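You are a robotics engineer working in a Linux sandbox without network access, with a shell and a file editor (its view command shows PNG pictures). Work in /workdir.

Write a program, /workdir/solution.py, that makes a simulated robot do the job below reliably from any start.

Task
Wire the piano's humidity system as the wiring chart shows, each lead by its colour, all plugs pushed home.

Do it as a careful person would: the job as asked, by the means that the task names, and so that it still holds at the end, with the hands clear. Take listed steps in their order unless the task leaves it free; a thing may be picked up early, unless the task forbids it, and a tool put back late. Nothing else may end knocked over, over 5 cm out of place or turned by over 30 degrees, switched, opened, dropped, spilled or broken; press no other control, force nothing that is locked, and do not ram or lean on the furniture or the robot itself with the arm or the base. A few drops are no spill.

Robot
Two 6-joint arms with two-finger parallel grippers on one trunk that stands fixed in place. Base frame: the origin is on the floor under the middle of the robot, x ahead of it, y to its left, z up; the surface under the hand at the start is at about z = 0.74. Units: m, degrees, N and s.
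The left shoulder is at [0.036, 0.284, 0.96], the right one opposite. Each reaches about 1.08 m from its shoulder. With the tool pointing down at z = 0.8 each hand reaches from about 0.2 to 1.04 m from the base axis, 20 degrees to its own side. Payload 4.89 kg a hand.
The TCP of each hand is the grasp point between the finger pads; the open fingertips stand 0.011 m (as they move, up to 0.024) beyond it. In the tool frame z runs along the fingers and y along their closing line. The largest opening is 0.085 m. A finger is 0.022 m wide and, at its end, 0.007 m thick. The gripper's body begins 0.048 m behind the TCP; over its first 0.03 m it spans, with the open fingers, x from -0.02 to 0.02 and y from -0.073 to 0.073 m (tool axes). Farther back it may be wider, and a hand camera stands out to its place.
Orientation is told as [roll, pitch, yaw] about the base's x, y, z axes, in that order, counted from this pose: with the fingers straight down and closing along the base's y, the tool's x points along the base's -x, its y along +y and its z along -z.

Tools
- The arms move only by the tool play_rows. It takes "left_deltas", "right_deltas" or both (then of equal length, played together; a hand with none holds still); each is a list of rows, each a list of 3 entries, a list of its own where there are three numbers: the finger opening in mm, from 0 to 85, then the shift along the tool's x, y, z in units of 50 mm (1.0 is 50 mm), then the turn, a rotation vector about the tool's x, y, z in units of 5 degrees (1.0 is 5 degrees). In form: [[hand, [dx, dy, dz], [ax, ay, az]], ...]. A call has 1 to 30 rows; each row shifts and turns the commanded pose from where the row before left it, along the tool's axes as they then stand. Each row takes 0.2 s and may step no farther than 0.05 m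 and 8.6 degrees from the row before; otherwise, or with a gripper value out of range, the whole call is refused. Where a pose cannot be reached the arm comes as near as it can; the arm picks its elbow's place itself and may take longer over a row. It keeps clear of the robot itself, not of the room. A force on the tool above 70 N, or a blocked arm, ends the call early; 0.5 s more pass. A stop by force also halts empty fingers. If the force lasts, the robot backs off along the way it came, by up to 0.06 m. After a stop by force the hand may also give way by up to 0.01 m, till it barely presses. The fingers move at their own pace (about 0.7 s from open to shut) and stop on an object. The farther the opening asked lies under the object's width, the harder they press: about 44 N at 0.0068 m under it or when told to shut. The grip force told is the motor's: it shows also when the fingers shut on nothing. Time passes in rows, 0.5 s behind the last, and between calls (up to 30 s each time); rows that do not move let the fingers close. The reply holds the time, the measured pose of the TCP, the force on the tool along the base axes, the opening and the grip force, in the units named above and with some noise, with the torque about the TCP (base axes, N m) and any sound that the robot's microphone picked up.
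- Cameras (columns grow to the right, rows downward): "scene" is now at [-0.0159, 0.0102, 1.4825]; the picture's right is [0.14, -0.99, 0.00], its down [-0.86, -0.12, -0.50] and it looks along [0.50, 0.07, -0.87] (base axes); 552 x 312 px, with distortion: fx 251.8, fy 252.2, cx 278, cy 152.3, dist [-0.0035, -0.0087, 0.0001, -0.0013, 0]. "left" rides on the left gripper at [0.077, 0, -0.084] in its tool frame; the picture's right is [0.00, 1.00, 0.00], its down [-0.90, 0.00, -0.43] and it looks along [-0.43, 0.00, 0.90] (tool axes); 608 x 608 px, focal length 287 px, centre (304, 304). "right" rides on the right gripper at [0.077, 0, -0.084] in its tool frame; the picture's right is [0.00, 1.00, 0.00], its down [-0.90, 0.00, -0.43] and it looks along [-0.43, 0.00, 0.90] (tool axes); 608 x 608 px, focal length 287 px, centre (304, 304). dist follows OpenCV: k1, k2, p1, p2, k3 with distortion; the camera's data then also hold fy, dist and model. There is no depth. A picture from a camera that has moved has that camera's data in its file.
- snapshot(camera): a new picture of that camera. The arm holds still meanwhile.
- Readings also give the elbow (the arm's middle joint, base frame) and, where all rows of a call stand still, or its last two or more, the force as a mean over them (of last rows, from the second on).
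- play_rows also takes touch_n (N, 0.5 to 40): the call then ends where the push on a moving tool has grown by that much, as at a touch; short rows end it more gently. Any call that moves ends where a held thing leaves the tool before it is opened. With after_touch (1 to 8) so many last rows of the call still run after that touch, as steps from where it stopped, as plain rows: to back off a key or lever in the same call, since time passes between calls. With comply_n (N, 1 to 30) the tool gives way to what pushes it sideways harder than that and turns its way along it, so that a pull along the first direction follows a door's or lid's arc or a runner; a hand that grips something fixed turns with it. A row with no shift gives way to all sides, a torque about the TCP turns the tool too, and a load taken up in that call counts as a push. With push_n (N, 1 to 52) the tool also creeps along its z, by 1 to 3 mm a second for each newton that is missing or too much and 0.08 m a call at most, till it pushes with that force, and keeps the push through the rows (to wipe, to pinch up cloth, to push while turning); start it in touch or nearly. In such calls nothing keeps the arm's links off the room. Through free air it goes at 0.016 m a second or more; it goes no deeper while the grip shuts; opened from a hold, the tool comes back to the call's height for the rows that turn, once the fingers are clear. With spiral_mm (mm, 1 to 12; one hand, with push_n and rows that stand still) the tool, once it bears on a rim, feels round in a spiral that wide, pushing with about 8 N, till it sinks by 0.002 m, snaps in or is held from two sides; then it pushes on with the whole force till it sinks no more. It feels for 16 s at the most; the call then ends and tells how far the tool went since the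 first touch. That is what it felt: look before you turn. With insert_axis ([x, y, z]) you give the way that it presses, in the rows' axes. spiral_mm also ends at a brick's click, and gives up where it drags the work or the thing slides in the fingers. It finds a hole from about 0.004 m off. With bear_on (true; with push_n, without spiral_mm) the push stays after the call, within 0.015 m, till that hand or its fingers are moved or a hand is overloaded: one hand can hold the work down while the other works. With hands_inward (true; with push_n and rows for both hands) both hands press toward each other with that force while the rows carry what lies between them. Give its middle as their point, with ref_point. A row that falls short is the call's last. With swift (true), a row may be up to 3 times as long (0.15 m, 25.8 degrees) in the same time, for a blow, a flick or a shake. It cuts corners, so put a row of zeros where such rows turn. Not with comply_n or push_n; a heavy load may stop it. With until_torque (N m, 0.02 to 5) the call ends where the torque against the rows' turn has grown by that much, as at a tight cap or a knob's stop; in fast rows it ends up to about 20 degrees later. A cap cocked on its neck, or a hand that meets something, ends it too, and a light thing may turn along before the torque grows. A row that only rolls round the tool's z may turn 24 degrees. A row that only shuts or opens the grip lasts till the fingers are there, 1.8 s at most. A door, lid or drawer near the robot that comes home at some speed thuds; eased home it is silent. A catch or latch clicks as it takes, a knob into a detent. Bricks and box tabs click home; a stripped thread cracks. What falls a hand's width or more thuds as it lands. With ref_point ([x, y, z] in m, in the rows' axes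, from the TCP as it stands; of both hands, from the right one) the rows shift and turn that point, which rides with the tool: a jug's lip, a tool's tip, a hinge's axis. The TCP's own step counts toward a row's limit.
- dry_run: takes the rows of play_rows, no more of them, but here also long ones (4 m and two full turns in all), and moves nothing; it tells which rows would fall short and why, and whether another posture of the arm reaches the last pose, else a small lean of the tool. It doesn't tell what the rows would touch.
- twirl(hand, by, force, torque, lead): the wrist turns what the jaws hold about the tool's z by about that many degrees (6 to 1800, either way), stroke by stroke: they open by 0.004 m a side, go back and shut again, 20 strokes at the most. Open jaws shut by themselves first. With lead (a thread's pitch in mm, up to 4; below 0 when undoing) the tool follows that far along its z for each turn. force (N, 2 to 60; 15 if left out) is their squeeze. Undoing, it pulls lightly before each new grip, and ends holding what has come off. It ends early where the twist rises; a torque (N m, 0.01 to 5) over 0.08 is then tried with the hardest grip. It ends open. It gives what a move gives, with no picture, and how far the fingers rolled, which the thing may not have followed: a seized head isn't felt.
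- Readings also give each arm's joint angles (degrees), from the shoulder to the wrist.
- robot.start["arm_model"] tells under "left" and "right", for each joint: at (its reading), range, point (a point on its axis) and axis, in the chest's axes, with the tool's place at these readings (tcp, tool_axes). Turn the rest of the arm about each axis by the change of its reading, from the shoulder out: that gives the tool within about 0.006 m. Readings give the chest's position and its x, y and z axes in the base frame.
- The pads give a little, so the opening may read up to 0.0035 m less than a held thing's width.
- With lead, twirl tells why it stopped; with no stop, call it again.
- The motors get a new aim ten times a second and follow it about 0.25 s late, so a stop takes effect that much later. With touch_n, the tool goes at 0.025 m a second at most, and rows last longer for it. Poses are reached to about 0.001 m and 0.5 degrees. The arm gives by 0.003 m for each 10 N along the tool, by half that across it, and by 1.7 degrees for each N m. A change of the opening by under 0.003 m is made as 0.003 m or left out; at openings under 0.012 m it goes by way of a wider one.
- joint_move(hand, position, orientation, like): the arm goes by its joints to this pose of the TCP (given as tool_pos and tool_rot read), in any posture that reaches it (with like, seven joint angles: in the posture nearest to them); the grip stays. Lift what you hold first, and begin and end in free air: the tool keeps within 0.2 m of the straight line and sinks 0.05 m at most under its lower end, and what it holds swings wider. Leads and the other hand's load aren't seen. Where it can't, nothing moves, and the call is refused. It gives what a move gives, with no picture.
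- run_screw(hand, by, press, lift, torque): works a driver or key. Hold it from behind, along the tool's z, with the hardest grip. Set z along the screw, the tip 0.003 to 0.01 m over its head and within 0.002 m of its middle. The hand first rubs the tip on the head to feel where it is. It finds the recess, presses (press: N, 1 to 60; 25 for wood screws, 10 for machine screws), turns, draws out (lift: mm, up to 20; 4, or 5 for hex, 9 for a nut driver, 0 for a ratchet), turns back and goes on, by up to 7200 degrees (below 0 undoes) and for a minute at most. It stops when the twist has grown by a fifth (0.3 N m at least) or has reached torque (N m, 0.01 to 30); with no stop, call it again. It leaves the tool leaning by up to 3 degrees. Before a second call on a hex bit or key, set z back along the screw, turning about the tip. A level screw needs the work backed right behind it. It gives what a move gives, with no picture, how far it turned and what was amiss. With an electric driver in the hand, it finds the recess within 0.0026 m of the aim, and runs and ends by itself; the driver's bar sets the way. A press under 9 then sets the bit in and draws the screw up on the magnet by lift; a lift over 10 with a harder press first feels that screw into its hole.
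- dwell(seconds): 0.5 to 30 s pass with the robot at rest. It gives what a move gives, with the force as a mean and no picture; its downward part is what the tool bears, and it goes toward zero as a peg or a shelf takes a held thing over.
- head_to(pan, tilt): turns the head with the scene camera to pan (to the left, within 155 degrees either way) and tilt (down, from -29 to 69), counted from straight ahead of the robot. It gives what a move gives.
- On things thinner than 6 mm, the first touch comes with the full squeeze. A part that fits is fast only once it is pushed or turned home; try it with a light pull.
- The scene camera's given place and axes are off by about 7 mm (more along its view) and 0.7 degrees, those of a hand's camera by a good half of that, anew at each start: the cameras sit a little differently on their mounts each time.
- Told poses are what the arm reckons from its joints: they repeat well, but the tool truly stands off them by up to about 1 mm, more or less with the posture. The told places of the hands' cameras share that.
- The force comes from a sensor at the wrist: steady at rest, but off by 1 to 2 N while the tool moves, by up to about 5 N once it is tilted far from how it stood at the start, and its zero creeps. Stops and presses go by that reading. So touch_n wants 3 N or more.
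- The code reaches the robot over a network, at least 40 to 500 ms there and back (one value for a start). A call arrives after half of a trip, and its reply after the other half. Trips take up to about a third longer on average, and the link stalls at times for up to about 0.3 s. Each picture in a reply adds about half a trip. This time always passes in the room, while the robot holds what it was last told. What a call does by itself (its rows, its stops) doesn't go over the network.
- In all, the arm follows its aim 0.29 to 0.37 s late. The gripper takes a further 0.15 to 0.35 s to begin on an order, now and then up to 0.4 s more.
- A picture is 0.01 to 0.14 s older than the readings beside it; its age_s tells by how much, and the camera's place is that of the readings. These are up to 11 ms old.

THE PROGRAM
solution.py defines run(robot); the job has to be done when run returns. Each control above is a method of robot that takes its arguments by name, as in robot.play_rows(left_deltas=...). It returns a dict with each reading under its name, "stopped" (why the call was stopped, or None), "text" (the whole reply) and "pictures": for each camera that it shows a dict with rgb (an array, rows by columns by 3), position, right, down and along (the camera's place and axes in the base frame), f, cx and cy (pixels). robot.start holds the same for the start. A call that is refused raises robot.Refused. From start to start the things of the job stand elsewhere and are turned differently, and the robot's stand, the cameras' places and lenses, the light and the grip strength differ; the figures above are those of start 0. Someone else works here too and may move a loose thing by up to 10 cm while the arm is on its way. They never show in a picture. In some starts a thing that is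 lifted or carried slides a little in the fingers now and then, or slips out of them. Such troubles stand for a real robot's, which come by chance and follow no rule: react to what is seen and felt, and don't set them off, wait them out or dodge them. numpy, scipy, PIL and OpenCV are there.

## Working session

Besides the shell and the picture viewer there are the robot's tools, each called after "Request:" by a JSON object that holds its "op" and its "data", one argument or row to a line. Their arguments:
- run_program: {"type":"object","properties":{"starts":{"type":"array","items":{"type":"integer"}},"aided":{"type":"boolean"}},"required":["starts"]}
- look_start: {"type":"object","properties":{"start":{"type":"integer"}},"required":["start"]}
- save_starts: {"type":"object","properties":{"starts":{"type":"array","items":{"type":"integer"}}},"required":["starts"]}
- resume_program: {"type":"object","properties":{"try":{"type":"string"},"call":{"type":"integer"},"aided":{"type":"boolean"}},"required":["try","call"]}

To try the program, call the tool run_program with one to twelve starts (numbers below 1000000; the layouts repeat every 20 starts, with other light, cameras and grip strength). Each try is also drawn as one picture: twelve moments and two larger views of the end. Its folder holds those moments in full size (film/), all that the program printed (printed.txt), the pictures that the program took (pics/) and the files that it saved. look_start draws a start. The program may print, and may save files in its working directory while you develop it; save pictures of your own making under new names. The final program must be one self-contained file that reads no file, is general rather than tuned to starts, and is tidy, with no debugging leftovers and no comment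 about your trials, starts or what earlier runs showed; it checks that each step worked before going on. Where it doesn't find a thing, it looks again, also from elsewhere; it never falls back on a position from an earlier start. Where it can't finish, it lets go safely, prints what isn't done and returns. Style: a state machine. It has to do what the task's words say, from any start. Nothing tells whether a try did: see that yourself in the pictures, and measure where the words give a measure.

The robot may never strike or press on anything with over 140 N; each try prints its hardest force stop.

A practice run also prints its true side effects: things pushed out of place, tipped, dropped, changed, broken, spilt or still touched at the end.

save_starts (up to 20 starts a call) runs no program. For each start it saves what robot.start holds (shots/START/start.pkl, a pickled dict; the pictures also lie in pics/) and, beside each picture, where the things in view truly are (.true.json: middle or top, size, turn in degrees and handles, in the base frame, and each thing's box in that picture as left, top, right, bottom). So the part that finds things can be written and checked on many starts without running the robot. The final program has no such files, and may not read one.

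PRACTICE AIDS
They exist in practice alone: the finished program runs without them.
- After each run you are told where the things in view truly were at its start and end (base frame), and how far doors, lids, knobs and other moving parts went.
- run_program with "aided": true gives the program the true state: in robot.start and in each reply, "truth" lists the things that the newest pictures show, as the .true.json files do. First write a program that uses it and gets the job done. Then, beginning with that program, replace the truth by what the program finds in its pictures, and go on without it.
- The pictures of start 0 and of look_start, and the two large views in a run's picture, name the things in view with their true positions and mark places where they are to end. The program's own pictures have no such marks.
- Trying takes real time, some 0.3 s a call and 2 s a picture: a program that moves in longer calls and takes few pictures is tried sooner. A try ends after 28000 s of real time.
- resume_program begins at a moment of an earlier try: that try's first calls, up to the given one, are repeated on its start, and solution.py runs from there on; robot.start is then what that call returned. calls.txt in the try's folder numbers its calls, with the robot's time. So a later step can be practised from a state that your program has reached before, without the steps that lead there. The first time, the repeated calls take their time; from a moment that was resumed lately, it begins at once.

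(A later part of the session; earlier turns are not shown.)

```bash
cd /workdir; cat dev/parts/45_grasp.py
```

```text
# ---------------------------------------------------------------- choosing a grasp
@dataclass
class Grasp:
    """By the "body" a plug can be pushed home. By its "ends" or its "cord" it can only be moved."""
    kind: str
    tool: Pose
    opening: float
    floor: float    # the fingers stay this high over the table
    cost: float = 0.0

    def __post_init__(self):
        self.tool = self.tool.shifted(max(0.0, self.floor - lowest_point(self.tool, self.opening)) * UP)


def grid(xs, ys, z=0.0):
    return np.array(list(product(xs, ys, [z])))


def footprint(colour, margin):
    """A lying plug's body, sleeve and pin as strips along its axis."""
    half = PLUG_HALF_LENGTH
    return [(back - margin, front + margin, width / 2 + margin) for back, front, width in (
        (-half, half, PLUG_WIDTH[colour]), (SLEEVE_END, 0.0, 0.008),
        (0.0, half + PIN_LENGTH[colour], 0.013 if colour == "white" else 0.004))]


class Surroundings:
    """What lies round a loose plug, and the grasps that this leaves."""

    def __init__(self, view, colour, plug, blocks):
        self.view, self.colour, self.plug, self.blocks = view, colour, plug, blocks
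        body, sleeve, pin = footprint(colour, 0.002)
        self.foreign = np.max([layer for other, layer in view.like.items() if other != colour], axis=0)
        self.foreign *= ~view.zone(plug, pin) | view.zone(plug, body)
        self.cords = np.maximum(self.foreign, view.like[colour])
        self.cords *= ~view.zone(plug, body, sleeve, pin, (-0.04, 0.0, 0.006))
        self.plugs = np.zeros_like(view.seen)
        for other in COLOURS:
            for score, pose in find_plugs(view, other):
                if score > 0.6 and np.linalg.norm(pose.p - plug.p) > (0.03 if other == colour else 0.008):
                    self.plugs |= view.zone(pose, *footprint(other, 0.002))
        self.covered = self.foreign[view.zone(plug, (-0.018, 0.012, 0.005))].sum() > 15

    def under_fingers(self, layer, tool, inner, opening):
        """The share of a layer in the two strips that the fingertips sweep as they close."""
        ys = np.linspace(inner, opening / 2 + 0.008, 8)
        strips = grid(np.linspace(-0.012, 0.012, 13), [*ys, *-ys], fingertip_z(opening))
        return float(self.view.at(layer, tool.out(strips)).mean())

    def by_body(self):
        for tilt, roll, back, opening in product((9, 18, 27), (0, 7, -7), (0.003, 0.007), (0.026, 0.022)):
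            tool = self.plug @ Pose([-back, 0, 0], turn(roll=roll)) @ tips_at([0, 0, -0.0033], tilt, 0)
            cords = self.under_fingers(self.cords, tool, 0.009, opening) > 0.02
            grasp = Grasp("body", tool, opening, 0.004 if cords else 0.0015)
            rise = grasp.tool.p[2] - tool.p[2]
            if rise < 0.003 and self.under_fingers(self.plugs, tool, 0.008, opening) < 0.005:
                grasp.cost = (0.05 * (tilt - 9) + 0.08 * abs(roll) + 100 * (0.023 - opening + back) + 200 * rise
                              + 2.2 * cords)
                yield grasp

    def by_ends(self):
        for across, skew, tilt, shift in product((90, -90), (0, 12, -12, 24, -24), (12, 22, 32, 0, -12),
                                                 (0, 0.005, -0.005)):
            tool = self.plug @ tips_at([0, 0, 0], tilt, across + skew, 0.026).nudged([shift, 0, -0.003, 0, 0, 0])
            if self.under_fingers(self.plugs, tool, 0.012, 0.04) < 0.005:
                cost = (2 + 0.05 * abs(skew) + 0.02 * abs(tilt - 12) + 220 * abs(shift) + 0.002 * abs(tool_yaw(tool))
                        + 5 * self.under_fingers(self.foreign, tool, 0.012, 0.04))
                yield Grasp("ends", tool, 0.04, 0.002, cost)

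    def by_cord(self):
        trace = trace_cord(self.view, self.colour, level(self.plug).nudged([SLEEVE_END, 0, 0, 0, 0, 0]), 0.17)
        for spot, about, skew, tilt in product(trace[2::2], (0, 180), (0, 25, -25), (5, 20)):
            tool = tips_at(spot.p, tilt, spot.yaw + about + skew, 0.005)
            tool = tool.shifted(-lowest_point(tool, 0.005) * UP)
            crowd = self.under_fingers(self.foreign, tool, 0.002, 0.018)
            if self.under_fingers(self.plugs, tool, 0.002, 0.018) < 0.005:
                cost = 3.7 + 12 * np.linalg.norm(spot.p - self.plug.p) + 15 * crowd + 0.015 * (abs(skew) + tilt)
                yield Grasp("cord", tool, 0.018, 0.0, cost)

    def grasps(self, kinds, dislike):
        """The grasps of these kinds that keep clear of all that stands, best first."""
        makers = {"body": self.by_body, "ends": self.by_ends, "cord": self.by_cord}
        options = [grasp for kind in kinds for grasp in makers[kind]() if abs(tool_yaw(grasp.tool)) < 165]
        options.sort(key=lambda grasp: grasp.cost + dislike(grasp.kind) + 5 * (self.covered and grasp.kind != "cord"))
        return (grasp for grasp in options if clearance(grasp.tool, grasp.opening, self.blocks) > 0.002)

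    def free_spots(self, plug, grasp, anchor, nearest_x):
        """Where to lay the plug so that it can be taken by its body, best first."""
        plug, options = level(plug), []
        room = grid(np.linspace(-0.026, 0.03, 15), np.linspace(-0.024, 0.024, 17))
        busy = (self.cords + 3 * self.plugs + 0.1 * ~self.view.seen).astype(np.float32)
        yaw = plug.yaw + np.clip(np.clip(plug.yaw, -95, 95) - plug.yaw, -45, 45)
        for x, y, _ in grid(np.arange(-0.085, nearest_x, -0.01), plug.p[1] + np.arange(-0.12, 0.121, 0.01)):
            spot = Pose([x, y, PLUG_RADIUS], turn(yaw=yaw))
            way = spot.p - plug.p
            backward = -way @ plug.R[:, 0]
            if not MAT_RIGHT + 0.035 < y < MAT_LEFT - 0.04 or not 0.03 < np.linalg.norm(way) < 0.16:
                continue
            if anchor is not None and np.linalg.norm(spot.p - anchor) > max(0.33, np.linalg.norm(plug.p - anchor)):
                continue
            pushed = grasp.kind == "cord" and backward < 0.035
            options.append((10 * self.view.at(busy, spot.out(room)).mean() + 6 * np.linalg.norm(way)
                            + 4 * abs(backward) + 3 * pushed, spot))
        return [spot for _, spot in sorted(options, key=lambda option: option[0])]
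```

```bash
cd /workdir; cat dev/parts/50_job.py
```

```text
# ---------------------------------------------------------------- the state machine
class State(Enum):
    (FIND_BOARD, CALIBRATE, SURVEY, INSPECT, REACH, SHIFT, CARRY, INSERT, PUSH, PUT_BACK, LET_GO, VERIFY, RETAKE,
     FINISH) = range(14)


ORIGIN = Pose(np.zeros(3), np.eye(3))
MOST_ROUNDS = 50
SURVEY_PLACES = ((-0.16, 0.025, 0.43), (-0.15, 0.2, 0.3), (-0.15, -0.16, 0.3), (-0.22, 0.02, 0.27))
CHECKING_PLACES = (0.27, 0.17, 0.07, -0.04, -0.14, -0.24)
CALIBRATION_VIEWS = ((-0.05, 0.09, 0.13, 15, -20), (-0.07, 0.0, 0.11, 10, 0), (-0.05, -0.09, 0.13, 15, 20))


class Job:
    """Each state is the method of the same name; it returns the next state."""

    def __init__(self, robot):
        self.robot, self.rig = robot, Rig(robot)
        self.hand = None                # the hand at work; the other one waits at home
        self.board = None               # in the base frame, roughly
        self.filled = set()             # sockets with their plug pushed home
        self.unchecked = []             # sockets that want a look
        self.rounds = 0
        self.tries = {colour: Counter() for colour in COLOURS}  # by kind of grasp, since the lead's last plug
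        self.misses = []                # places where a close look found no plug to take
        self.dice = np.random.default_rng(0)
        self.colour = self.socket = self.plug = None
        self.close_up = self.around = self.grasp = self.held = None

    def run(self):
        state = State.FIND_BOARD
        while state is not None:
            try:
                state = getattr(self, state.name.lower())()
            except self.robot.Refused as refusal:
                print(f"A move was refused: {refusal}")
                state = None if state is State.FINISH else State.FINISH

    # ---- helpers
    def use(self, side, goal):
        """Brings that hand to a pose high over the table, and the other one home."""
        hand = self.rig.hands[side]
        if self.hand not in (None, hand):
            self.hand.move(above(self.hand.aim), self.hand.home)
        self.hand = hand
        return hand.move(above(hand.aim), goal)

    def sides_for(self, point):
        """Both sides, the nearer one first."""
        return sorted(SIDES, key=lambda side: -OUTWARD[side] * self.board.out(point)[1])

    def free_sockets(self, colour):
        return [name for name in CHART[colour] if name not in self.filled]

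    def anchor(self):
        """Where the cord leaves the lead's other plug, if that one is home."""
        return next((seated(name).out([SLEEVE_END, 0, 0]) for name in CHART[self.colour] if name in self.filled), None)

    def gap(self):
        """Between the held plug's body and the board's front."""
        return -(self.hand.pose @ self.held).p[0] - PLUG_HALF_LENGTH

    def trouble(self, colour):
        return sum(self.tries[colour].values())

    def dislike(self, kind):
        """Grows with each try of a kind of grasp, and varies, so that the next try is a different one."""
        return self.tries[self.colour][kind] * self.dice.uniform(1.2, 2.4)

    def fail(self, next_state=State.LET_GO):
        self.tries[self.colour][self.grasp.kind if self.grasp else "look"] += 1
        return next_state

    def loose_plugs(self, view, colour):
        """What looks like a loose plug of this colour, less what has proved to be none."""
        found = [plug for score, plug in find_plugs(view, colour)
                 if score - 0.15 * sum(np.linalg.norm(plug.p - place) < 0.02 for place in self.misses) > 0.6]
        return found[:len(self.free_sockets(colour))]

    # ---- states
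    def find_board(self):
        self.rig.move({hand: [hand.home] for hand in self.rig.hands.values()})
        for pan in (None, 0, 20, -20):
            if pan is not None:
                self.robot.head_to(pan=pan, tilt=55)
            picture = Picture(self.robot.snapshot(camera="scene")["pictures"]["scene"])
            for yaws in ([0.0], np.arange(-20, 21, 4)):
                self.board, match = find_board(picture, np.arange(0.45, 0.75, 0.01), yaws, (-0.4, 0.4), 0.005)
                if match > 0.7:
                    return State.CALIBRATE
        print("The humidity system's board was not found.")
        return State.FINISH

    def calibrate(self):
        for side, hand in self.rig.hands.items():
            for back in (0.0, 0.02, -0.015):
                self.use(side, self.board @ tool_pose([-0.1 - back, 0, 0.2], 20))
                pictures = [hand.look()]
                x, y, _ = self.board.p @ self.board.R
                board, _ = find_board(pictures[0], self.board.p[0] + np.arange(-0.05, 0.05, 0.003), [self.board.yaw],
                                      (y - 0.05, y + 0.05), 0.003)
                for x, y, z, tilt, yaw in CALIBRATION_VIEWS:
                    hand.move(board @ tool_pose([x - back, y, z], tilt, yaw))
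                    pictures.append(hand.look())
                result = calibrate(pictures, hand.width, board)
                if result:
                    break
            else:
                print(f"The {side} hand's camera could not make out the sockets.")
                return State.FINISH
            hand.mount, self.board = result
            hand.work_in(self.board)
            hand.opening = 0.026
        return State.SURVEY

    def survey(self):
        """Looks over the table and picks the next plug: those near the board first, a lead at a time."""
        self.rounds += 1
        wanted = [colour for colour in COLOURS if self.free_sockets(colour)]
        if self.rounds > MOST_ROUNDS:
            return State.FINISH
        if not wanted:
            self.unchecked = list(SOCKET_Y)
        if self.unchecked:
            return State.VERIFY
        views = []
        for place in SURVEY_PLACES:
            self.use(self.sides_for(place)[0] if views else self.hand.side, camera_over(*place))
            views.append(TopView(self.hand.look(), self.filled))
            found = {colour: plugs for colour in wanted if (plugs := self.loose_plugs(views[-1], colour))}
            if found:
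                break
        else:
            found = {COLOUR_OF[name]: [end] for name in self.filled
                     if COLOUR_OF[name] in wanted and (end := cord_end(views[0], name))}
            self.misses.clear()
        if not found:
            self.unchecked = [name for colour in wanted for name in CHART[colour]]
            self.rounds += 10
            return State.VERIFY
        self.colour = max(found, key=lambda colour: max(plug.p[0] for plug in found[colour])
                          + 0.3 * (colour == self.colour) - 0.08 * self.trouble(colour))
        self.plug, self.socket = min(product(found[self.colour], self.free_sockets(self.colour)),
                                     key=lambda pair: abs(pair[0].p[1] - SOCKET_Y[pair[1]]))
        return State.INSPECT

    def inspect(self):
        """Takes a close look at the plug and chooses a grasp. One that is too hidden is drawn out by its cord."""
        self.grasp, seen_at = None, self.plug.p
        for side in self.sides_for(seen_at):
            if not self.use(side, camera_over(min(seen_at[0] - 0.01, -0.06), seen_at[1], 0.26)):
                continue
            self.close_up = self.hand.look()
            view, fit = TopView(self.close_up, self.filled), 0.0
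            near = [plug for _, plug in find_plugs(view, self.colour) if np.linalg.norm(plug.p - seen_at) < 0.03]
            if near:
                self.plug, fit = fit_plug([self.close_up], self.colour, near[0], (0.004, 0.004, 0.0005, 1, 8))
            if fit < 0.55 and not self.tries[self.colour]["look"]:
                break
            self.around = Surroundings(view, self.colour, self.plug, obstacles(self.filled))
            options = self.around.grasps(("cord",) if fit < 0.55 else ("body", "ends", "cord"), self.dislike)
            self.grasp = next(filter(self.in_reach, islice(options, 40)), None)
            if self.grasp:
                return State.REACH
        self.misses.append(seen_at)
        return self.fail(State.SURVEY)

    def in_reach(self, grasp):
        path = [above(grasp.tool), grasp.tool]
        if grasp.kind == "body":
            at_socket = seated(self.socket) @ self.plug.inverse() @ grasp.tool
            path += [above(grasp.tool), above(at_socket), at_socket]
        return self.hand.reaches(*path)

    def reach(self):
        """Looks once more from just above the plug, goes down and grips."""
        hand, grasp = self.hand, self.grasp
        hand.opening = grasp.opening
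        if not hand.move(above(grasp.tool), grasp.tool.shifted(0.022 * UP)):
            return self.fail()
        picture = hand.look()
        if grasp.kind != "cord":
            plug, fit = fit_plug([self.close_up, picture], self.colour, self.plug, (0.003, 0.003, 0.004, 8, 5))
            grasp = replace(grasp, tool=plug @ self.plug.inverse() @ grasp.tool)
            if fit < 0.5 or clearance(grasp.tool, grasp.opening, self.around.blocks) < 0.0005:
                return self.fail()
            self.plug, self.grasp = plug, grasp
        hand.move(grasp.tool.shifted(0.012 * UP), grasp.tool, step=0.004, swing=2.0, touch_n=6)
        if np.linalg.norm(hand.pose.p - grasp.tool.p) > 0.003:
            return self.fail()
        hand.grip(0.0)
        width, play = {"body": (PLUG_WIDTH[self.colour], 0.0012), "ends": (2 * PLUG_HALF_LENGTH, 0.003),
                       "cord": (0.0035, 0.002)}[grasp.kind]
        if abs(hand.width - width) > play:
            return self.fail()
        return State.CARRY if grasp.kind == "body" else State.SHIFT

    def shift(self):
        """Moves a plug that can't be taken by its body to a place where it can."""
        hand, start, by_cord = self.hand, self.hand.aim, self.grasp.kind == "cord"
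        lift = (0.008 if by_cord else 0.022) * UP
        nearest_x = max(MAT_FRONT + 0.04, 0.33 - self.board.p[0])
        for spot in self.around.free_spots(self.plug, self.grasp, self.anchor(), nearest_x)[:80:4]:
            goal = spot.shifted((self.plug.p[2] - PLUG_RADIUS + 0.002) * UP) @ level(self.plug).inverse() @ start
            path = [start.shifted(lift), goal.shifted(lift), goal]
            if all(clearance(pose, self.grasp.opening, self.around.blocks) > 0.0005
                   for pose in waypoints(path, 0.01, 5)) and hand.reaches(*path):
                if not hand.move(*path, step=0.005, touch_n=8):
                    break
                self.tries[self.colour]["body"] *= 0.3
                self.tries[self.colour][self.grasp.kind] += 0.5
                self.misses.clear()
                return State.LET_GO
        return self.fail()

    def carry(self):
        """Brings the plug before its socket and looks how it sits in the fingers."""
        hand, tool = self.hand, self.hand.aim
        axis = unit(self.plug.R[:, 0] @ tool.R * (1, 0, 1))
        self.held = Pose(tool.into(self.plug.p) * (1, 0, 1), np.stack([axis, [0, 1, 0], np.cross(axis, [0, 1, 0])], 1))
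        stage = seated(self.socket, 0.08) @ self.held.inverse()
        guard = {"step": 0.025} if self.anchor() is None else {"step": 0.02, "touch_n": 10}
        back = -0.01 * self.plug.R[:, 0]
        if not hand.move(tool.shifted(0.075 * UP + back), stage.shifted(0.04 * UP), stage, **guard):
            return self.fail(State.PUT_BACK)
        picture = hand.look()
        plug, fit = fit_plug([picture], self.colour, picture.tool @ self.held, (0.002, 0.0007, 0.002, 3, 1))
        if fit > 0.3:
            slid = self.held.inverse() @ picture.tool.inverse() @ plug
            if np.linalg.norm(slid.p) > 0.0035 or slid.angle_to(ORIGIN) > 8:
                return self.fail(State.PUT_BACK)
            self.held = self.held @ slid
        return State.INSERT

    def insert(self):
        """Brings the pin to the mouth of its socket."""
        hand = self.hand
        if not hand.move(seated(self.socket, 0.028) @ self.held.inverse(), step=0.015):
            return self.fail(State.PUT_BACK)
        hole = find_socket(hand.look(), ORIGIN, self.socket)
        error = np.zeros(3) if hole is None else hole - (0, SOCKET_Y[self.socket], SOCKET_Z)
        mouth = seated(self.socket, PIN_LENGTH[self.colour] + 0.002).shifted(error)
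        return State.PUSH if hand.move(mouth @ self.held.inverse(), step=0.006) else self.fail(State.PUT_BACK)

    def push(self):
        """Pushes straight on until the plug snaps home."""
        hand, pin = self.hand, PIN_LENGTH[self.colour]
        for way in (self.gap() + 0.004, 0.002, 0.002, 0.002):
            free = hand.move(hand.aim.shifted([way, 0, 0]), step=0.0015, touch_n=25)
            snapped = "snap" in self.rig.reading["text"]
            if snapped or not free or hand.force[0] < -28:
                break
        gap = self.gap()
        hand.move(hand.pose)
        if snapped:
            self.filled.add(self.socket)
            self.tries[self.colour].clear()
            self.misses.clear()
            return State.LET_GO
        if gap > pin - 0.003:
            hand.move(hand.aim.shifted([-0.016, 0, 0]), step=0.005)
            return self.fail(State.PUT_BACK)
        self.unchecked.insert(0, self.socket)
        return self.fail()

    def put_back(self):
        """Lays the plug down where it was taken, to take it anew."""
        hand = self.hand
        if hand.width > 0.005:
            start = hand.aim.shifted([min(0.0, -0.09 - hand.aim.p[0]), 0, 0])
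            goal = self.grasp.tool.shifted(0.004 * UP)
            hand.move(start, start.shifted([0, 0, goal.p[2] + 0.07 - start.p[2]]), goal.shifted(0.07 * UP), goal,
                      step=0.02, touch_n=10)
        return State.LET_GO

    def let_go(self):
        hand = self.hand
        if hand.opening == 0.0:
            hand.grip(min(max(hand.width + 0.008, 0.018), 0.04))
        hand.move(above(hand.aim), step=0.025)
        hand.opening = 0.026
        return State.SURVEY

    def verify(self):
        """Looks at sockets from above, each from two places, and measures how far the plugs stand out."""
        pictures, whole_board = {}, len(self.unchecked) == len(SOCKET_Y)
        while self.unchecked:
            name = self.unchecked.pop(0)
            places = sorted(CHECKING_PLACES, key=lambda y: abs(y - SOCKET_Y[name]))[:2]
            for y in sorted(set(places) - set(pictures), reverse=True):
                self.use(self.sides_for([0, y, 0])[0], camera_over(-0.03, y, 0.26))
                pictures[y] = self.hand.look()
            plug = plug_in_socket([pictures[y] for y in places], name)
            self.filled.discard(name)
            if plug and plug.p[0] < seated(name, 0.002).p[0]:
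                self.colour, self.socket, self.plug = COLOUR_OF[name], name, plug
                return State.RETAKE
            if plug:
                self.filled.add(name)
        return State.FINISH if whole_board and len(self.filled) == len(SOCKET_Y) else State.SURVEY

    def retake(self):
        """Takes hold of a plug that sticks in its socket but is not home."""
        plug = Pose([self.plug.p[0], SOCKET_Y[self.socket], self.plug.p[2]], np.eye(3))
        self.grasp = Grasp("body", plug @ tips_at([-0.004, 0, -0.005], 14, 0), 0.024, 0.0)
        self.use(self.sides_for(plug.p)[0], above(self.grasp.tool))
        hand = self.hand
        hand.grip(self.grasp.opening)
        if hand.move(self.grasp.tool.shifted(0.02 * UP)) and hand.move(self.grasp.tool, step=0.004, touch_n=6):
            hand.grip(0.0)
            if abs(hand.width - PLUG_WIDTH[self.colour]) < 0.0015:
                self.held = hand.aim.inverse() @ plug
                hand.move(hand.aim.shifted((SOCKET_Z - plug.p[2]) * UP))
                return State.PUSH
        self.unchecked.insert(0, self.socket)
        return self.fail()

    def finish(self):
        if self.hand:
            self.let_go()
            self.hand.move(self.hand.home)
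        for colour in COLOURS:
            for name in self.free_sockets(colour):
                print(f"Not done: the {colour} lead is not plugged into {name}.")
        return None


def run(robot):
    Job(robot).run()
```

View /workdir/start0/pics/000_scene.png

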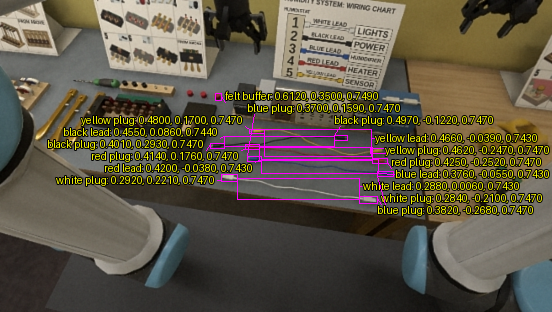

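```bash
cd /workdir; cat dev/tv.py; cat dev/t12.py; cat dev/lg.sh; cat dev/cr.py; cat dev/sh.py; dev/lg.sh runs/014_start2/log.txt 170 | head -120
```

```text
import sys,glob; sys.path.insert(0,'/workdir/dev')
from sh import *
# usage: tv.py cols scale run:start:n|last|all ... rectified top views
outs=[]; S=float(sys.argv[2])
def one(f):
    p=ld(f); x,y=np.meshgrid(np.arange(0.01,-0.275,-0.001/S),np.arange(0.37,-0.35,-0.001/S),indexing='ij')
    im,_=p.sample(np.stack([x,y,x*0+.007],-1)); im=np.ascontiguousarray((255*(np.clip(im,0,255)/255)**0.8).astype(np.uint8))
    cv2.putText(im,f.split('runs/')[1][:-4],(3,im.shape[0]-5),0,0.42,(255,255,0),1); outs.append(im)
for a in sys.argv[3:]:
    r,s,n=a.split(':'); D=f'/workdir/runs/{int(r):03d}_start{s}/'
    if n=='all': [one(f) for f in sorted(glob.glob(D+'*survey*.pkl'))]
    elif n=='last': one(sorted(glob.glob(D+'*survey*.pkl'))[-1])
    elif n=='end': one(sorted(glob.glob(D+'*verify*.pkl'))[-3])
    else: one(glob.glob(D+f'{int(n):03d}_*.pkl')[0])
mont(outs,int(sys.argv[1]),'/workdir/v/m.png')
from sh import *
import time
# planner on saved inspect pictures
outs=[]
for a in sys.argv[1:]:
    p=get(*a.split(':')); d=p.d; c=d['colour']; t0=time.process_time()
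    view=TopView(p,d['filled']); near=[q for _,q in find_plugs(view,c) if np.linalg.norm(q.p-d['plug'][0])<0.03]
    P,q=fit_plug([p],c,near[0],(0.004,0.004,0.0005,1,8)) if near else (Pose(*d['plug']),0)
    S=Surroundings(view,c,P,obstacles(d['filled'])); g=next(S.grasps(("body","ends","cord"),lambda k:0),None)
    im=p.sample(view.points)[0]; im[S.plugs]=im[S.plugs]*0.6+np.array([100,0,100]); im[~view.seen]*=0.4; im=np.ascontiguousarray(np.clip(im,0,255).astype(np.uint8))
    cell=lambda X:((np.asarray(X)[...,:2]-view.origin)/CELL)[...,::-1].round().astype(np.int32)
    if g:
        for s in (1,-1): cv2.polylines(im,[cell(g.tool.out([(x,s*y,fingertip_z(g.opening)) for x,y in ((-.011,g.opening/2),(.011,g.opening/2),(.011,g.opening/2+.0075),(-.011,g.opening/2+.0075))]))],True,(0,255,0),1)
        if g.kind!='body':
            anchor=next((seated(n).out([SLEEVE_END,0,0]) for n in CHART[c] if n in d['filled']),None)
            sp=S.free_spots(P,g,anchor,max(MAT_FRONT+.04,.33-d['board'][0][0]))
            if sp: cv2.arrowedLine(im,*map(tuple,cell(sp[0].out([(-.02,0,0),(.02,0,0)]))),(0,255,255),1)
    cy=cell(P.p)[0]; im=np.pad(im,((0,0),(150,150),(0,0)))[:,cy:cy+300][::-1,::-1]; im=np.ascontiguousarray(im)
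    cv2.putText(im,'%s %s %s %.1f cov%d'%(a,c,g and g.kind,g.cost if g else 0,S.covered),(3,260),0,0.45,(255,255,0),1); outs.append(im)
    print(a,round(time.process_time()-t0,1),end='; ')
mont(outs,4,'/workdir/v/m.png')
#!/bin/bash
# compact log
sed -e "s/the commanded pose is now the measured one//; s/stopped in row [0-9]* (\(left\|right\) hand): //; s/it sank and bears again, or is held from two sides;/SANK/; s/the \(left\|right\) tool went since the first touch: //; s/ (cpu [0-9.]*)//; s/array//" "$1" | grep -v "let_go => SURVEY" | cut -c1-${2:-200}
import sys,glob; sys.path.insert(0,'/workdir/dev')
from sh import *
# usage: cr.py cols size run:start:n[:halfwidth] ... crop round the plug (held if carry/insert)
outs=[]; S=int(sys.argv[2])
for a in sys.argv[3:]:
    t=a.split(':'); p=get(*t[:3]); f=glob.glob(f'/workdir/runs/{int(t[0]):03d}_start{t[1]}/{int(t[2]):03d}_*.pkl')[0]
    P=p.tool@Pose(*p.d['held']) if ('carry' in f or 'insert' in f) else Pose(*p.d['plug'])
    c=p.project(P.p); w=int(t[3]) if len(t)>3 else 90
    im=cv2.getRectSubPix(p.rgb,(2*w,2*w),tuple(map(float,c)))[::-1,::-1]
    im=cv2.resize(im,(S,S),interpolation=cv2.INTER_CUBIC)
    im=np.ascontiguousarray((255*(np.clip(im,0,255)/255)**0.8).astype(np.uint8)); cv2.putText(im,a+' '+f.split('/')[-1][4:-4],(5,15),0,0.45,(255,255,0),1); outs.append(im)
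mont(outs,int(sys.argv[1]),'/workdir/v/m.png')
import sys,glob; sys.path.insert(0,'/workdir/dev')
from t1 import *
# usage: sh.py cols run:start:n ...   (optionally :crop)
def get(run,start,n): return ld(glob.glob(f'/workdir/runs/{int(run):03d}_start{start}/{int(n):03d}_*.pkl')[0])
if __name__=='__main__':
    outs=[]
    for a in sys.argv[2:]:
        t=a.split(':'); p=get(*t[:3]); im=p.rgb[::-1,::-1]
        if len(t)>3:
            x,y,w=map(int,t[3].split(',')); im=cv2.resize(im[y:y+w,x:x+w],(608,608),interpolation=cv2.INTER_CUBIC)
        im=np.ascontiguousarray((255*(np.clip(im,0,255)/255)**0.8).astype(np.uint8)); cv2.putText(im,a,(5,15),0,0.5,(255,255,0),1); outs.append(im)
    mont(outs,int(sys.argv[1]),'/workdir/v/m.png')
[3s c2 #0] find_board => CALIBRATE 
[30s c19 #8] calibrate => SURVEY 
[34s c21 #9] survey => INSPECT yellow -> SENSOR (-65.0 -237.0 7.0 y-96 p-0.0)
   fit #10 (-64.1 -235.5 7.0 y-95 p0.0) q1.00 d (0.6 -0.1 -0.0 y1 p0.0)
[38s c24 #10] inspect => REACH right body op26 cost 0.87 cov False low 1.5
   fit #11 (-64.4 -235.6 6.9 y-95 p-1.2) q1.00 d (0.1 -0.2 -0.0 y0 p-1.3)
[48s c28 #11] reach => CARRY right body op26 cost 0.87 cov False low 1.5 w13.9 off [ 0.   0.4 -0.1] F [ 0.1 -0.4  0. ]
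   fit #12 (-92.7 -132.5 41.7 y-0 p0.8) q1.00 d (0.4 0.0 -0.2 y-0 p0.7)
[52s c30 #12] carry => INSERT  w13.9 F [ 0.  -0.5  0.1] at [-100. -133.   65.]
   socket [ 0.   0.3 -0. ]
[56s c33 #13] insert => PUSH 
[61s c35 #13] push => LET_GO  gap -0.9 w13.9 F [-0.9 -0.1 -3.1] at [ -19. -132.   65.]
[67s c39 #14] survey => INSPECT yellow -> 5 (-29.0 190.0 7.0 y90 p-0.0)
   fit #15 (-29.8 190.0 7.0 y91 p0.0) q1.00 d (-0.0 -0.2 -0.0 y1 p0.0)
[77s c43 #15] inspect => REACH left ends op40 cost 2.00 cov False low 9.0
   fit #16 (-29.8 190.1 6.7 y90 p0.3) q1.00 d (0.1 -0.1 -0.3 y-0 p0.3)
[85s c47 #16] reach => SHIFT left ends op40 cost 2.00 cov False low 8.5 w26.1 off [ 0.1 -0.1  0.6] F [-0.2 -0.1  0.9]
[92s c49 #16] shift => LET_GO  w26.1 F [ 0.1  0.6 -0.9] at [-121.  150.   34.]
[98s c53 #17] survey => INSPECT yellow -> 5 (-109.0 153.0 7.0 y120 p-0.0)
   fit #18 (-109.6 154.1 7.0 y119 p-0.0) q1.00 d (-0.1 -0.4 -0.0 y-1 p-0.0)
[102s c56 #18] inspect => REACH left body op26 cost 2.52 cov False low 4.0
   fit #19 (-109.6 154.1 6.4 y120 p-0.8) q1.00 d (0.0 -0.1 -0.6 y0 p-0.8)
[114s c60 #19] reach => CARRY left body op26 cost 2.52 cov False low 4.0 w13.6 off [-0.2  0.3  0.5] F [ 0.2 -0.4  0.9]
   fit #20 (-93.1 -64.1 42.3 y1 p-0.1) q0.93 d (-0.4 0.1 -0.3 y1 p0.1)
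[127s c62 #20] carry => INSERT  w13.6 F [ 0.1  0.5 -0.4] at [-100.  -64.   66.]
   socket [ 0.   0.4 -0.2]
[131s c65 #21] insert => PUSH 
[136s c67 #21] push => LET_GO  gap -0.3 w13.6 F [-2.   2.6 -0.7] at [-19. -65.  65.]
[142s c71 #22] survey => INSPECT red -> 4 (-59.0 -117.0 7.0 y-72 p-0.0)
   fit #23 (-59.5 -116.5 7.0 y-73 p0.0) q1.00 d (0.3 -0.6 -0.0 y-1 p0.0)
[152s c75 #23] inspect => REACH right body op26 cost 0.87 cov False low 1.5
   fit #24 (-59.7 -116.7 6.6 y-74 p-1.9) q1.00 d (0.1 -0.3 -0.4 y-0 p-1.9)
[161s c79 #24] reach => CARRY right body op26 cost 0.87 cov False low 1.5 w13.9 off [ 0.6 -0.6  0.3] F [ 0.2 -0.2 -0.5]
   fit #25 (-92.4 -32.7 41.9 y-1 p0.4) q1.00 d (-0.2 -0.1 -0.5 y-1 p0.4)
[166s c81 #25] carry => INSERT  w13.9 F [ 0.  -0.4  0. ] at [-99. -33.  66.]
   socket [ 0.   0.3 -0.1]
[170s c84 #26] insert => PUSH 
[174s c86 #26] push => LET_GO  gap -0.8 w13.9 F [-0.7 -3.3 -3. ] at [-19. -31.  66.]
[180s c90 #27] survey => INSPECT red -> HEATER (-122.0 315.0 7.0 y78 p-0.0)
   fit #28 (-123.3 313.4 7.0 y79 p0.0) q1.00 d (1.3 0.6 -0.0 y1 p0.0)
[188s c94 #28] inspect => REACH left ends op40 cost 3.18 cov False low 9.0
   fit #29 (-123.3 313.2 6.6 y79 p0.4) q1.00 d (-0.1 -0.0 -0.3 y-0 p0.4)
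   FAIL in reach line 1043 red ends
[196s c98 #29] reach => LET_GO left ends op40 cost 3.18 cov False low 8.4 w0.0 off [1.9 0.6 2.8] F [2.1 2.1 7.6]
[204s c102 #30] survey => INSPECT red -> HEATER (-126.0 307.0 7.0 y78 p-0.0)
   fit #31 (-126.6 305.5 7.0 y75 p0.0) q1.00 d (-0.4 -0.5 -0.0 y-3 p0.0)
[208s c105 #31] inspect => REACH left ends op40 cost 3.74 cov False low 10.0
   fit #32 (-126.5 305.6 6.5 y75 p0.4) q0.88 d (0.1 -0.0 -0.5 y0 p0.4)
[216s c109 #32] reach => SHIFT left ends op40 cost 3.74 cov False low 9.3 w26.1 off [ 0.6 -0.3  1.5] F [-1.1  0.1  4.7]
   ! 217.6 ["the force on the tool changed by as much as was asked; the commanded pose now lies on the row's line, as far along as the tool got"] (([0.5, 0.2, 0. ]), 0.0)
   FAIL in shift line 1062 red ends
[218s c111 #32] shift => LET_GO  w0.0 F [0.5 0.2 0. ] at [-127.  306.   37.]
[224s c115 #33] survey => INSPECT red -> HEATER (-126.0 298.0 7.0 y78 p-0.0)
   fit #34 (-126.4 297.3 7.0 y79 p0.0) q1.00 d (1.2 0.7 -0.0 y1 p0.0)
[229s c118 #34] inspect => REACH left cord op18 cost 5.11 cov False low 0.0
[238s c122 #35] reach => SHIFT left cord op18 cost 5.11 cov False low 0.0 w3.5 off [-0.4  0.2 -0.3] F [-0.3  0.1 -0.1]
[242s c124 #35] shift => LET_GO  w3.5 F [ 0.6  0.5 -0.2] at [-118.  187.   26.]
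[250s c128 #36] survey => INSPECT red -> HEATER (-103.0 259.0 7.0 y72 p-0.0)
   fit #37 (-104.1 258.8 7.0 y72 p0.0) q1.00 d (0.7 0.3 -0.0 y0 p0.0)
[254s c131 #37] inspect => REACH left cord op18 cost 5.24 cov False low 0.0
[264s c135 #38] reach => SHIFT left cord op18 cost 5.24 cov False low 0.0 w3.2 off [ 0.2  0.1 -0.1] F [ 0.4  0.2 -1.7]
[268s c137 #38] shift => LET_GO  w3.2 F [-0.1  0.4 -1.3] at [-105.  161.   29.]
[276s c141 #39] survey => INSPECT red -> HEATER (-97.0 215.0 7.0 y66 p-0.0)
   fit #40 (-97.7 214.2 7.0 y64 p0.0) q1.00 d (1.6 -0.7 -0.0 y-2 p0.0)
[280s c144 #40] inspect => REACH left ends op40 cost 3.47 cov False low 11.3
   fit #41 (-97.7 214.2 6.5 y64 p0.2) q1.00 d (0.0 0.0 -0.5 y-0 p0.2)
   FAIL in reach line 1043 red ends
[288s c148 #41] reach => LET_GO left ends op40 cost 3.47 cov False low 10.8 w0.0 off [1.3 0.1 3.8] F [1.  0.2 9.8]
[295s c152 #42] survey => INSPECT black -> POWER (-122.0 216.0 7.0 y90 p-0.0)
   fit #43 (-122.4 217.3 7.0 y89 p0.0) q1.00 d (-0.7 0.4 -0.0 y-1 p0.0)
[299s c155 #43] inspect => REACH left ends op40 cost 2.65 cov False low 9.0
   fit #44 (-122.4 217.1 6.4 y89 p0.3) q0.82 d (-0.2 -0.0 -0.6 y-0 p0.3)
[307s c159 #44] reach => SHIFT left ends op40 cost 2.65 cov False low 8.2 w25.5 off [ 0.6 -0.2  1.4] F [-0.7  1.6  3.6]
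   ! 308.7 ["the force on the tool changed by as much as was asked; the commanded pose now lies on the row's line, as far along as the tool got"] (([-0.5,  1.2,  0.4]), 0
   FAIL in shift line 1062 black ends
[309s c161 #44] shift => LET_GO  w0.0 F [-0.5  1.2  0.4] at [-127.  219.   37.]
[315s c165 #45] survey => INSPECT black -> POWER (-122.0 214.0 7.0 y90 p-0.0)
   fit #46 (-122.1 213.0 7.0 y88 p-0.0) q1.00 d (-1.0 0.1 -0.0 y-2 p-0.0)
[319s c168 #46] inspect => REACH left ends op40 cost 3.17 cov False low 4.9
   fit #47 (-122.1 212.8 6.6 y87 p-0.0) q0.72 d (-0.2 -0.1 -0.4 y-0 p-0.0)
   FAIL in reach line 1043 black ends
[328s c172 #47] reach => LET_GO left ends op40 cost 3.17 cov False low 4.4 w0.0 off [-0.3  0.5  1. ] F [-0.9  2.2  2.1]
[335s c176 #48] survey => INSPECT black -> POWER (-115.0 206.0 7.0 y90 p-0.0)
   fit #49 (-115.8 205.2 7.0 y91 p0.0) q1.00 d (-0.8 -0.2 -0.0 y1 p0.0)
[339s c179 #49] inspect => REACH left cord op18 cost 4.55 cov False low 0.0
[349s c183 #50] reach => SHIFT left cord op18 cost 4.55 cov False low 0.0 w3.5 off [ 0.7  0.4 -0.2] F [0.3 0.1 0.3]
[354s c185 #50] shift => LET_GO  w3.2 F [0.4 0.2 0.6] at [-88.  79.  27.]
[362s c189 #51] survey => INSPECT black -> 2 (-83.0 149.0 7.0 y84 p-0.0)
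   fit #52 (-83.2 150.4 7.0 y84 p0.0) q1.00 d (-1.6 -0.0 -0.0 y0 p0.0)
[365s c192 #52] inspect => REACH left body op22 cost 0.40 cov False low 2.2
   fit #53 (-83.4 150.5 6.9 y84 p-1.1) q0.97 d (-0.0 0.2 -0.1 y0 p-1.1)
[376s c196 #53] reach => CARRY left body op22 cost 0.40 cov False low 1.8 w13.9 off [0.6 0.  0.2] F [ 0.6  0.3 -0.2]
   fit #54 (-93.1 32.1 41.2 y1 p0.2) q1.00 d (-0.3 0.0 -0.5 y0 p0.5)
[380s c198 #54] carry => INSERT  w13.9 F [-0.   1.1 -0.6] at [-100.   32.   63.]
   socket [ 0.   0.3 -0.2]
[384s c201 #55] insert => PUSH 
[389s c203 #55] push => LET_GO  gap 0.2 w13.6 F [-0.4  0.4 -3.3] at [-20.  32.  63.]
[395s c207 #56] survey => INSPECT black -> POWER (-83.0 -251.0 7.0 y-54 p-0.0)
   fit #57 (-83.5 -249.0 7.0 y-53 p-0.0) q1.00 d (-1.1 0.1 -0.0 y1 p-0.0)
[404s c211 #57] inspect => REACH right body op26 cost 0.00 cov False low 2.4
   fit #58 (-84.0 -249.3 6.5 y-53 p-1.0) q1.00 d (-0.1 -0.5 -0.4 y0 p-1.0)
[413s c215 #58] reach => CARRY right body op26 cost 0.00 cov False low 1.8 w13.6 off [ 0.1 -0.2  0.4] F [-0.4 -0.3  0.5]
   fit #59 (-94.4 275.2 42.1 y0 p-0.2) q1.00 d (-0.5 -0.0 -0.4 y0 p0.1)
[440s c218 #59] carry => INSERT  w13.6 F [ 0.3 -1.5  0.8] at [-101.  275.   63.]
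   socket [ 0.   0.1 -0.3]
[444s c221 #60] insert => PUSH 
[448s c223 #60] push => LET_GO  gap -0.2 w13.6 F [-1.6 -1.   0.6] at [-19. 275.  63.]
[455s c227 #61] survey => INSPECT blue -> HUMIDIFIER (-137.0 -278.0 7.0 y-84 p-0.0)
   fit #62 (-137.1 -275.8 6.9 y-85 p-0.0) q1.00 d (0.7 -0.2 -0.1 y-1 p-0.0)
[459s c230 #62] inspect => REACH right body op26 cost 0.00 cov False low 2.4
   fit #63 (-137.3 -275.9 6.4 y-85 p-0.9) q1.00 d (0.1 -0.2 -0.5 y-0 p-0.9)
[468s c234 #63] reach => CARRY right body op26 cost 0.00 cov False low 1.6 w13.9 off [0.1 0.7 0.3] F [ 0.  -0.9  0.9]
   fit #64 (-92.3 -241.8 41.8 y-1 p2.3) q0.93 d (1.2 0.1 -0.3 y-0 p2.1)
[473s c236 #64] carry => INSERT  w13.9 F [-0.2 -0.8  0.4] at [-100. -242.   63.]
   socket [ 0. -0. -0.]
[477s c239 #65] insert => PUSH 
[482s c241 #65] push => LET_GO  gap -0.6 w13.9 F [ 0.8 -3.8  1.9] at [ -21. -242.   62.]
[488s c245 #66] survey => INSPECT blue -> 3 (-158.0 121.0 7.0 y84 p-0.0)
   fit #67 (-158.5 119.8 6.9 y89 p0.0) q1.00 d (-1.3 0.4 -0.1 y5 p0.0)
[497s c249 #67] inspect => REACH left ends op40 cost 2.44 cov False low 8.9
```

```bash
cd /workdir; dev/lg.sh runs/014_start2/log.txt 150 | tail -n +121 | grep -v "fit #\|socket \[" | head -70; python dev/tv.py 2 1.0 14:2:9 14:2:27 14:2:42 14:2:66 14:2:last 14:2:51
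```

```text
[506s c253 #68] reach => SHIFT left ends op40 cost 2.44 cov False low 8.6 w26.1 off [ 0.7 -0.5  1.1] F [ 0.3  0.6 -0.1]
[511s c255 #68] shift => LET_GO  w26.1 F [-0.1  0.7 -1.3] at [-201.  100.   35.]
[517s c259 #69] survey => INSPECT blue -> 3 (-195.0 99.0 7.0 y90 p-0.0)
[520s c262 #70] inspect => REACH left body op26 cost 0.00 cov False low 2.4
[530s c266 #71] reach => CARRY left body op26 cost 0.00 cov False low 2.6 w13.9 off [ 0.2  0.4 -0.2] F [-0.1  0.3  0. ]
[541s c268 #72] carry => INSERT  w13.9 F [-0.   1.3 -0.9] at [-100.   -0.   63.]
[545s c271 #73] insert => PUSH 
[550s c273 #73] push => LET_GO  gap -0.8 w13.9 F [-0.   0.9 -0.1] at [-19.  -0.  62.]
[555s c277 #74] survey => INSPECT white -> LIGHTS (-230.0 255.0 7.0 y90 p-0.0)
[559s c280 #75] inspect => REACH left body op26 cost 0.00 cov False low 2.4
[569s c284 #76] reach => CARRY left body op26 cost 0.00 cov False low 2.2 w15.9 off [0.8 0.1 0.2] F [-0.1  0.1  0.5]
[573s c286 #77] carry => INSERT  w15.9 F [ 0.2  0.9 -0.7] at [-99. 134.  62.]
   socket None
[577s c289 #78] insert => PUSH 
[584s c292 #78] push => LET_GO  gap -1.4 w15.9 F [ 0.4  0.9 -3.6] at [-19. 134.  63.]
[589s c296 #79] survey => INSPECT white -> 1 (-233.0 -184.0 7.0 y-96 p-0.0)
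[598s c300 #80] inspect => REACH right body op26 cost 0.00 cov False low 2.4
[608s c304 #81] reach => CARRY right body op26 cost 0.00 cov False low 2.4 w15.9 off [ 0.5 -0.3  0.4] F [-0.3 -1.   1. ]
[624s c306 #82] carry => INSERT  w15.9 F [ 0.3 -1.4  0.4] at [-100.   64.   63.]
[628s c309 #83] insert => PUSH 
[636s c313 #83] push => LET_GO  gap -1.2 w15.9 F [-0.9 -1.7  2.9] at [-19.  64.  63.]
[641s c317 #84] survey => INSPECT red -> HEATER (-40.0 138.0 7.0 y6 p-0.0)
   FAIL in inspect line 1014 red None
[650s c320 #85] inspect => SURVEY 
[656s c324 #87] survey => INSPECT red -> HEATER (-38.0 -63.0 7.0 y-12 p-0.0)
   FAIL in inspect line 1014 red None
[675s c330 #89] inspect => SURVEY 
[690s c337 #92] survey => INSPECT red -> HEATER (-29.0 141.0 7.0 y12 p-0.0)
[698s c341 #93] inspect => REACH left cord op18 cost 5.58 cov True low 0.0
[707s c345 #94] reach => SHIFT left cord op18 cost 5.58 cov True low 0.0 w2.9 off [0.3 0.2 0.5] F [ 0.5  0.  -0.5]
[712s c347 #94] shift => LET_GO  w3.2 F [ 0.4 -0.4 -0.4] at [-203.  155.   28.]
[718s c351 #95] survey => INSPECT red -> HEATER (-85.0 132.0 7.0 y-12 p-0.0)
[722s c354 #96] inspect => REACH left body op26 cost 0.00 cov True low 2.4
[731s c358 #97] reach => CARRY left body op26 cost 0.00 cov True low 1.9 w13.9 off [-0.1  0.1  0.2] F [ 0.4  0.1 -0.4]
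[740s c360 #98] carry => INSERT  w13.9 F [ 0.2  0.3 -0.5] at [-100.  203.   62.]
[744s c363 #99] insert => PUSH 
[748s c365 #99] push => LET_GO  gap -0.2 w13.9 F [-0.4  0.1 -4.4] at [-20. 203.  62.]
[751s c367 #99] survey => VERIFY red -> HEATER (-84.2 131.5 6.6 y-15 p-0.5)
   ! 754.6 ['heard: pop'] (([ 0.2,  0. , -0.8]), 0.0264)
   check POWER (1.6 0.5 -0.3 y0 p0.1) [0.9, 0.73, 0.71]
   check HEATER (-0.2 0.8 -0.2 y-1 p-0.1) [1.0, 1.0, 0.63]
   check LIGHTS None [0.02, 0.0, 0.0]
   check 1 (0.8 0.8 0.1 y-1 p1.0) [0.69, 0.69, 0.36]
   check 2 (0.6 0.3 -0.3 y-1 p-0.7) [1.0, 1.0, 0.5]
   check 3 (0.4 0.3 -0.1 y-0 p-0.4) [1.0, 1.0, 0.65]
   check 4 (0.1 0.5 -0.3 y-1 p-1.3) [1.0, 1.0, 0.56]
   check 5 (0.6 -0.2 0.6 y1 p0.6) [1.0, 1.0, 0.48]
   check SENSOR (0.4 0.0 0.7 y1 p0.5) [1.0, 1.0, 0.5]
   check HUMIDIFIER (-0.1 0.2 0.0 y-0 p-0.5) [1.0, 1.0, 0.63]
[774s c380 #105] verify => SURVEY 
[778s c382 #106] survey => INSPECT white -> LIGHTS (-59.0 184.0 7.0 y24 p-0.0)
[786s c386 #107] inspect => REACH left body op26 cost 0.00 cov False low 2.5
[797s c390 #108] reach => CARRY left body op26 cost 0.00 cov False low 6.7 w15.9 off [0.2 0.3 0.5] F [-1.3  1.2  4. ]
[804s c392 #109] carry => INSERT  w15.1 F [ 0.5  0.8 -0.9] at [-99. 134.  62.]
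   socket None
[808s c395 #110] insert => PUSH 
   ! 812.2 ["the force on the tool changed by as much as was asked; the commanded pose now lies on the row's line, as far along as the tool got"] (([-
   FAIL in push line 1112 white body
[814s c397 #110] push => LET_GO  gap 5.4 w13.9 F [ 0.1  0.3 -0.5] at [-23. 135.  65.]
[818s c399 #110] survey => VERIFY white -> LIGHTS (-61.5 180.4 11.1 y19 p0.9)
   check LIGHTS None [0.12, 0.06, 0.0]
[822s c403 #112] verify => SURVEY 
[824s c405 #113] survey => INSPECT white -> LIGHTS (-31.0 145.0 7.0 y12 p-0.0)
[827s c408 #114] inspect => REACH left body op26 cost 1.78 cov False low 1.5
   FAIL in reach line 1034 white body
[833s c410 #115] reach => LET_GO left body op26 cost 1.78 cov False low 1.5 w26.1 off [ 0.3 -0.7 21.5] F [-0.1  1.1 -1.7]
[837s c413 #116] survey => INSPECT white -> LIGHTS (-28.0 146.0 7.0 y12 p-0.0)
[840s c416 #117] inspect => REACH left body op26 cost 0.40 cov False low 2.4
[849s c420 #118] reach => CARRY left body op26 cost 0.40 cov False low 3.4 w16.5 off [0.2 0.1 0.7] F [-0.1  1.1 -1.1]
[857s c422 #119] carry => INSERT  w16.5 F [ 0.1  0.3 -1.5] at [-104.  134.   63.]
```

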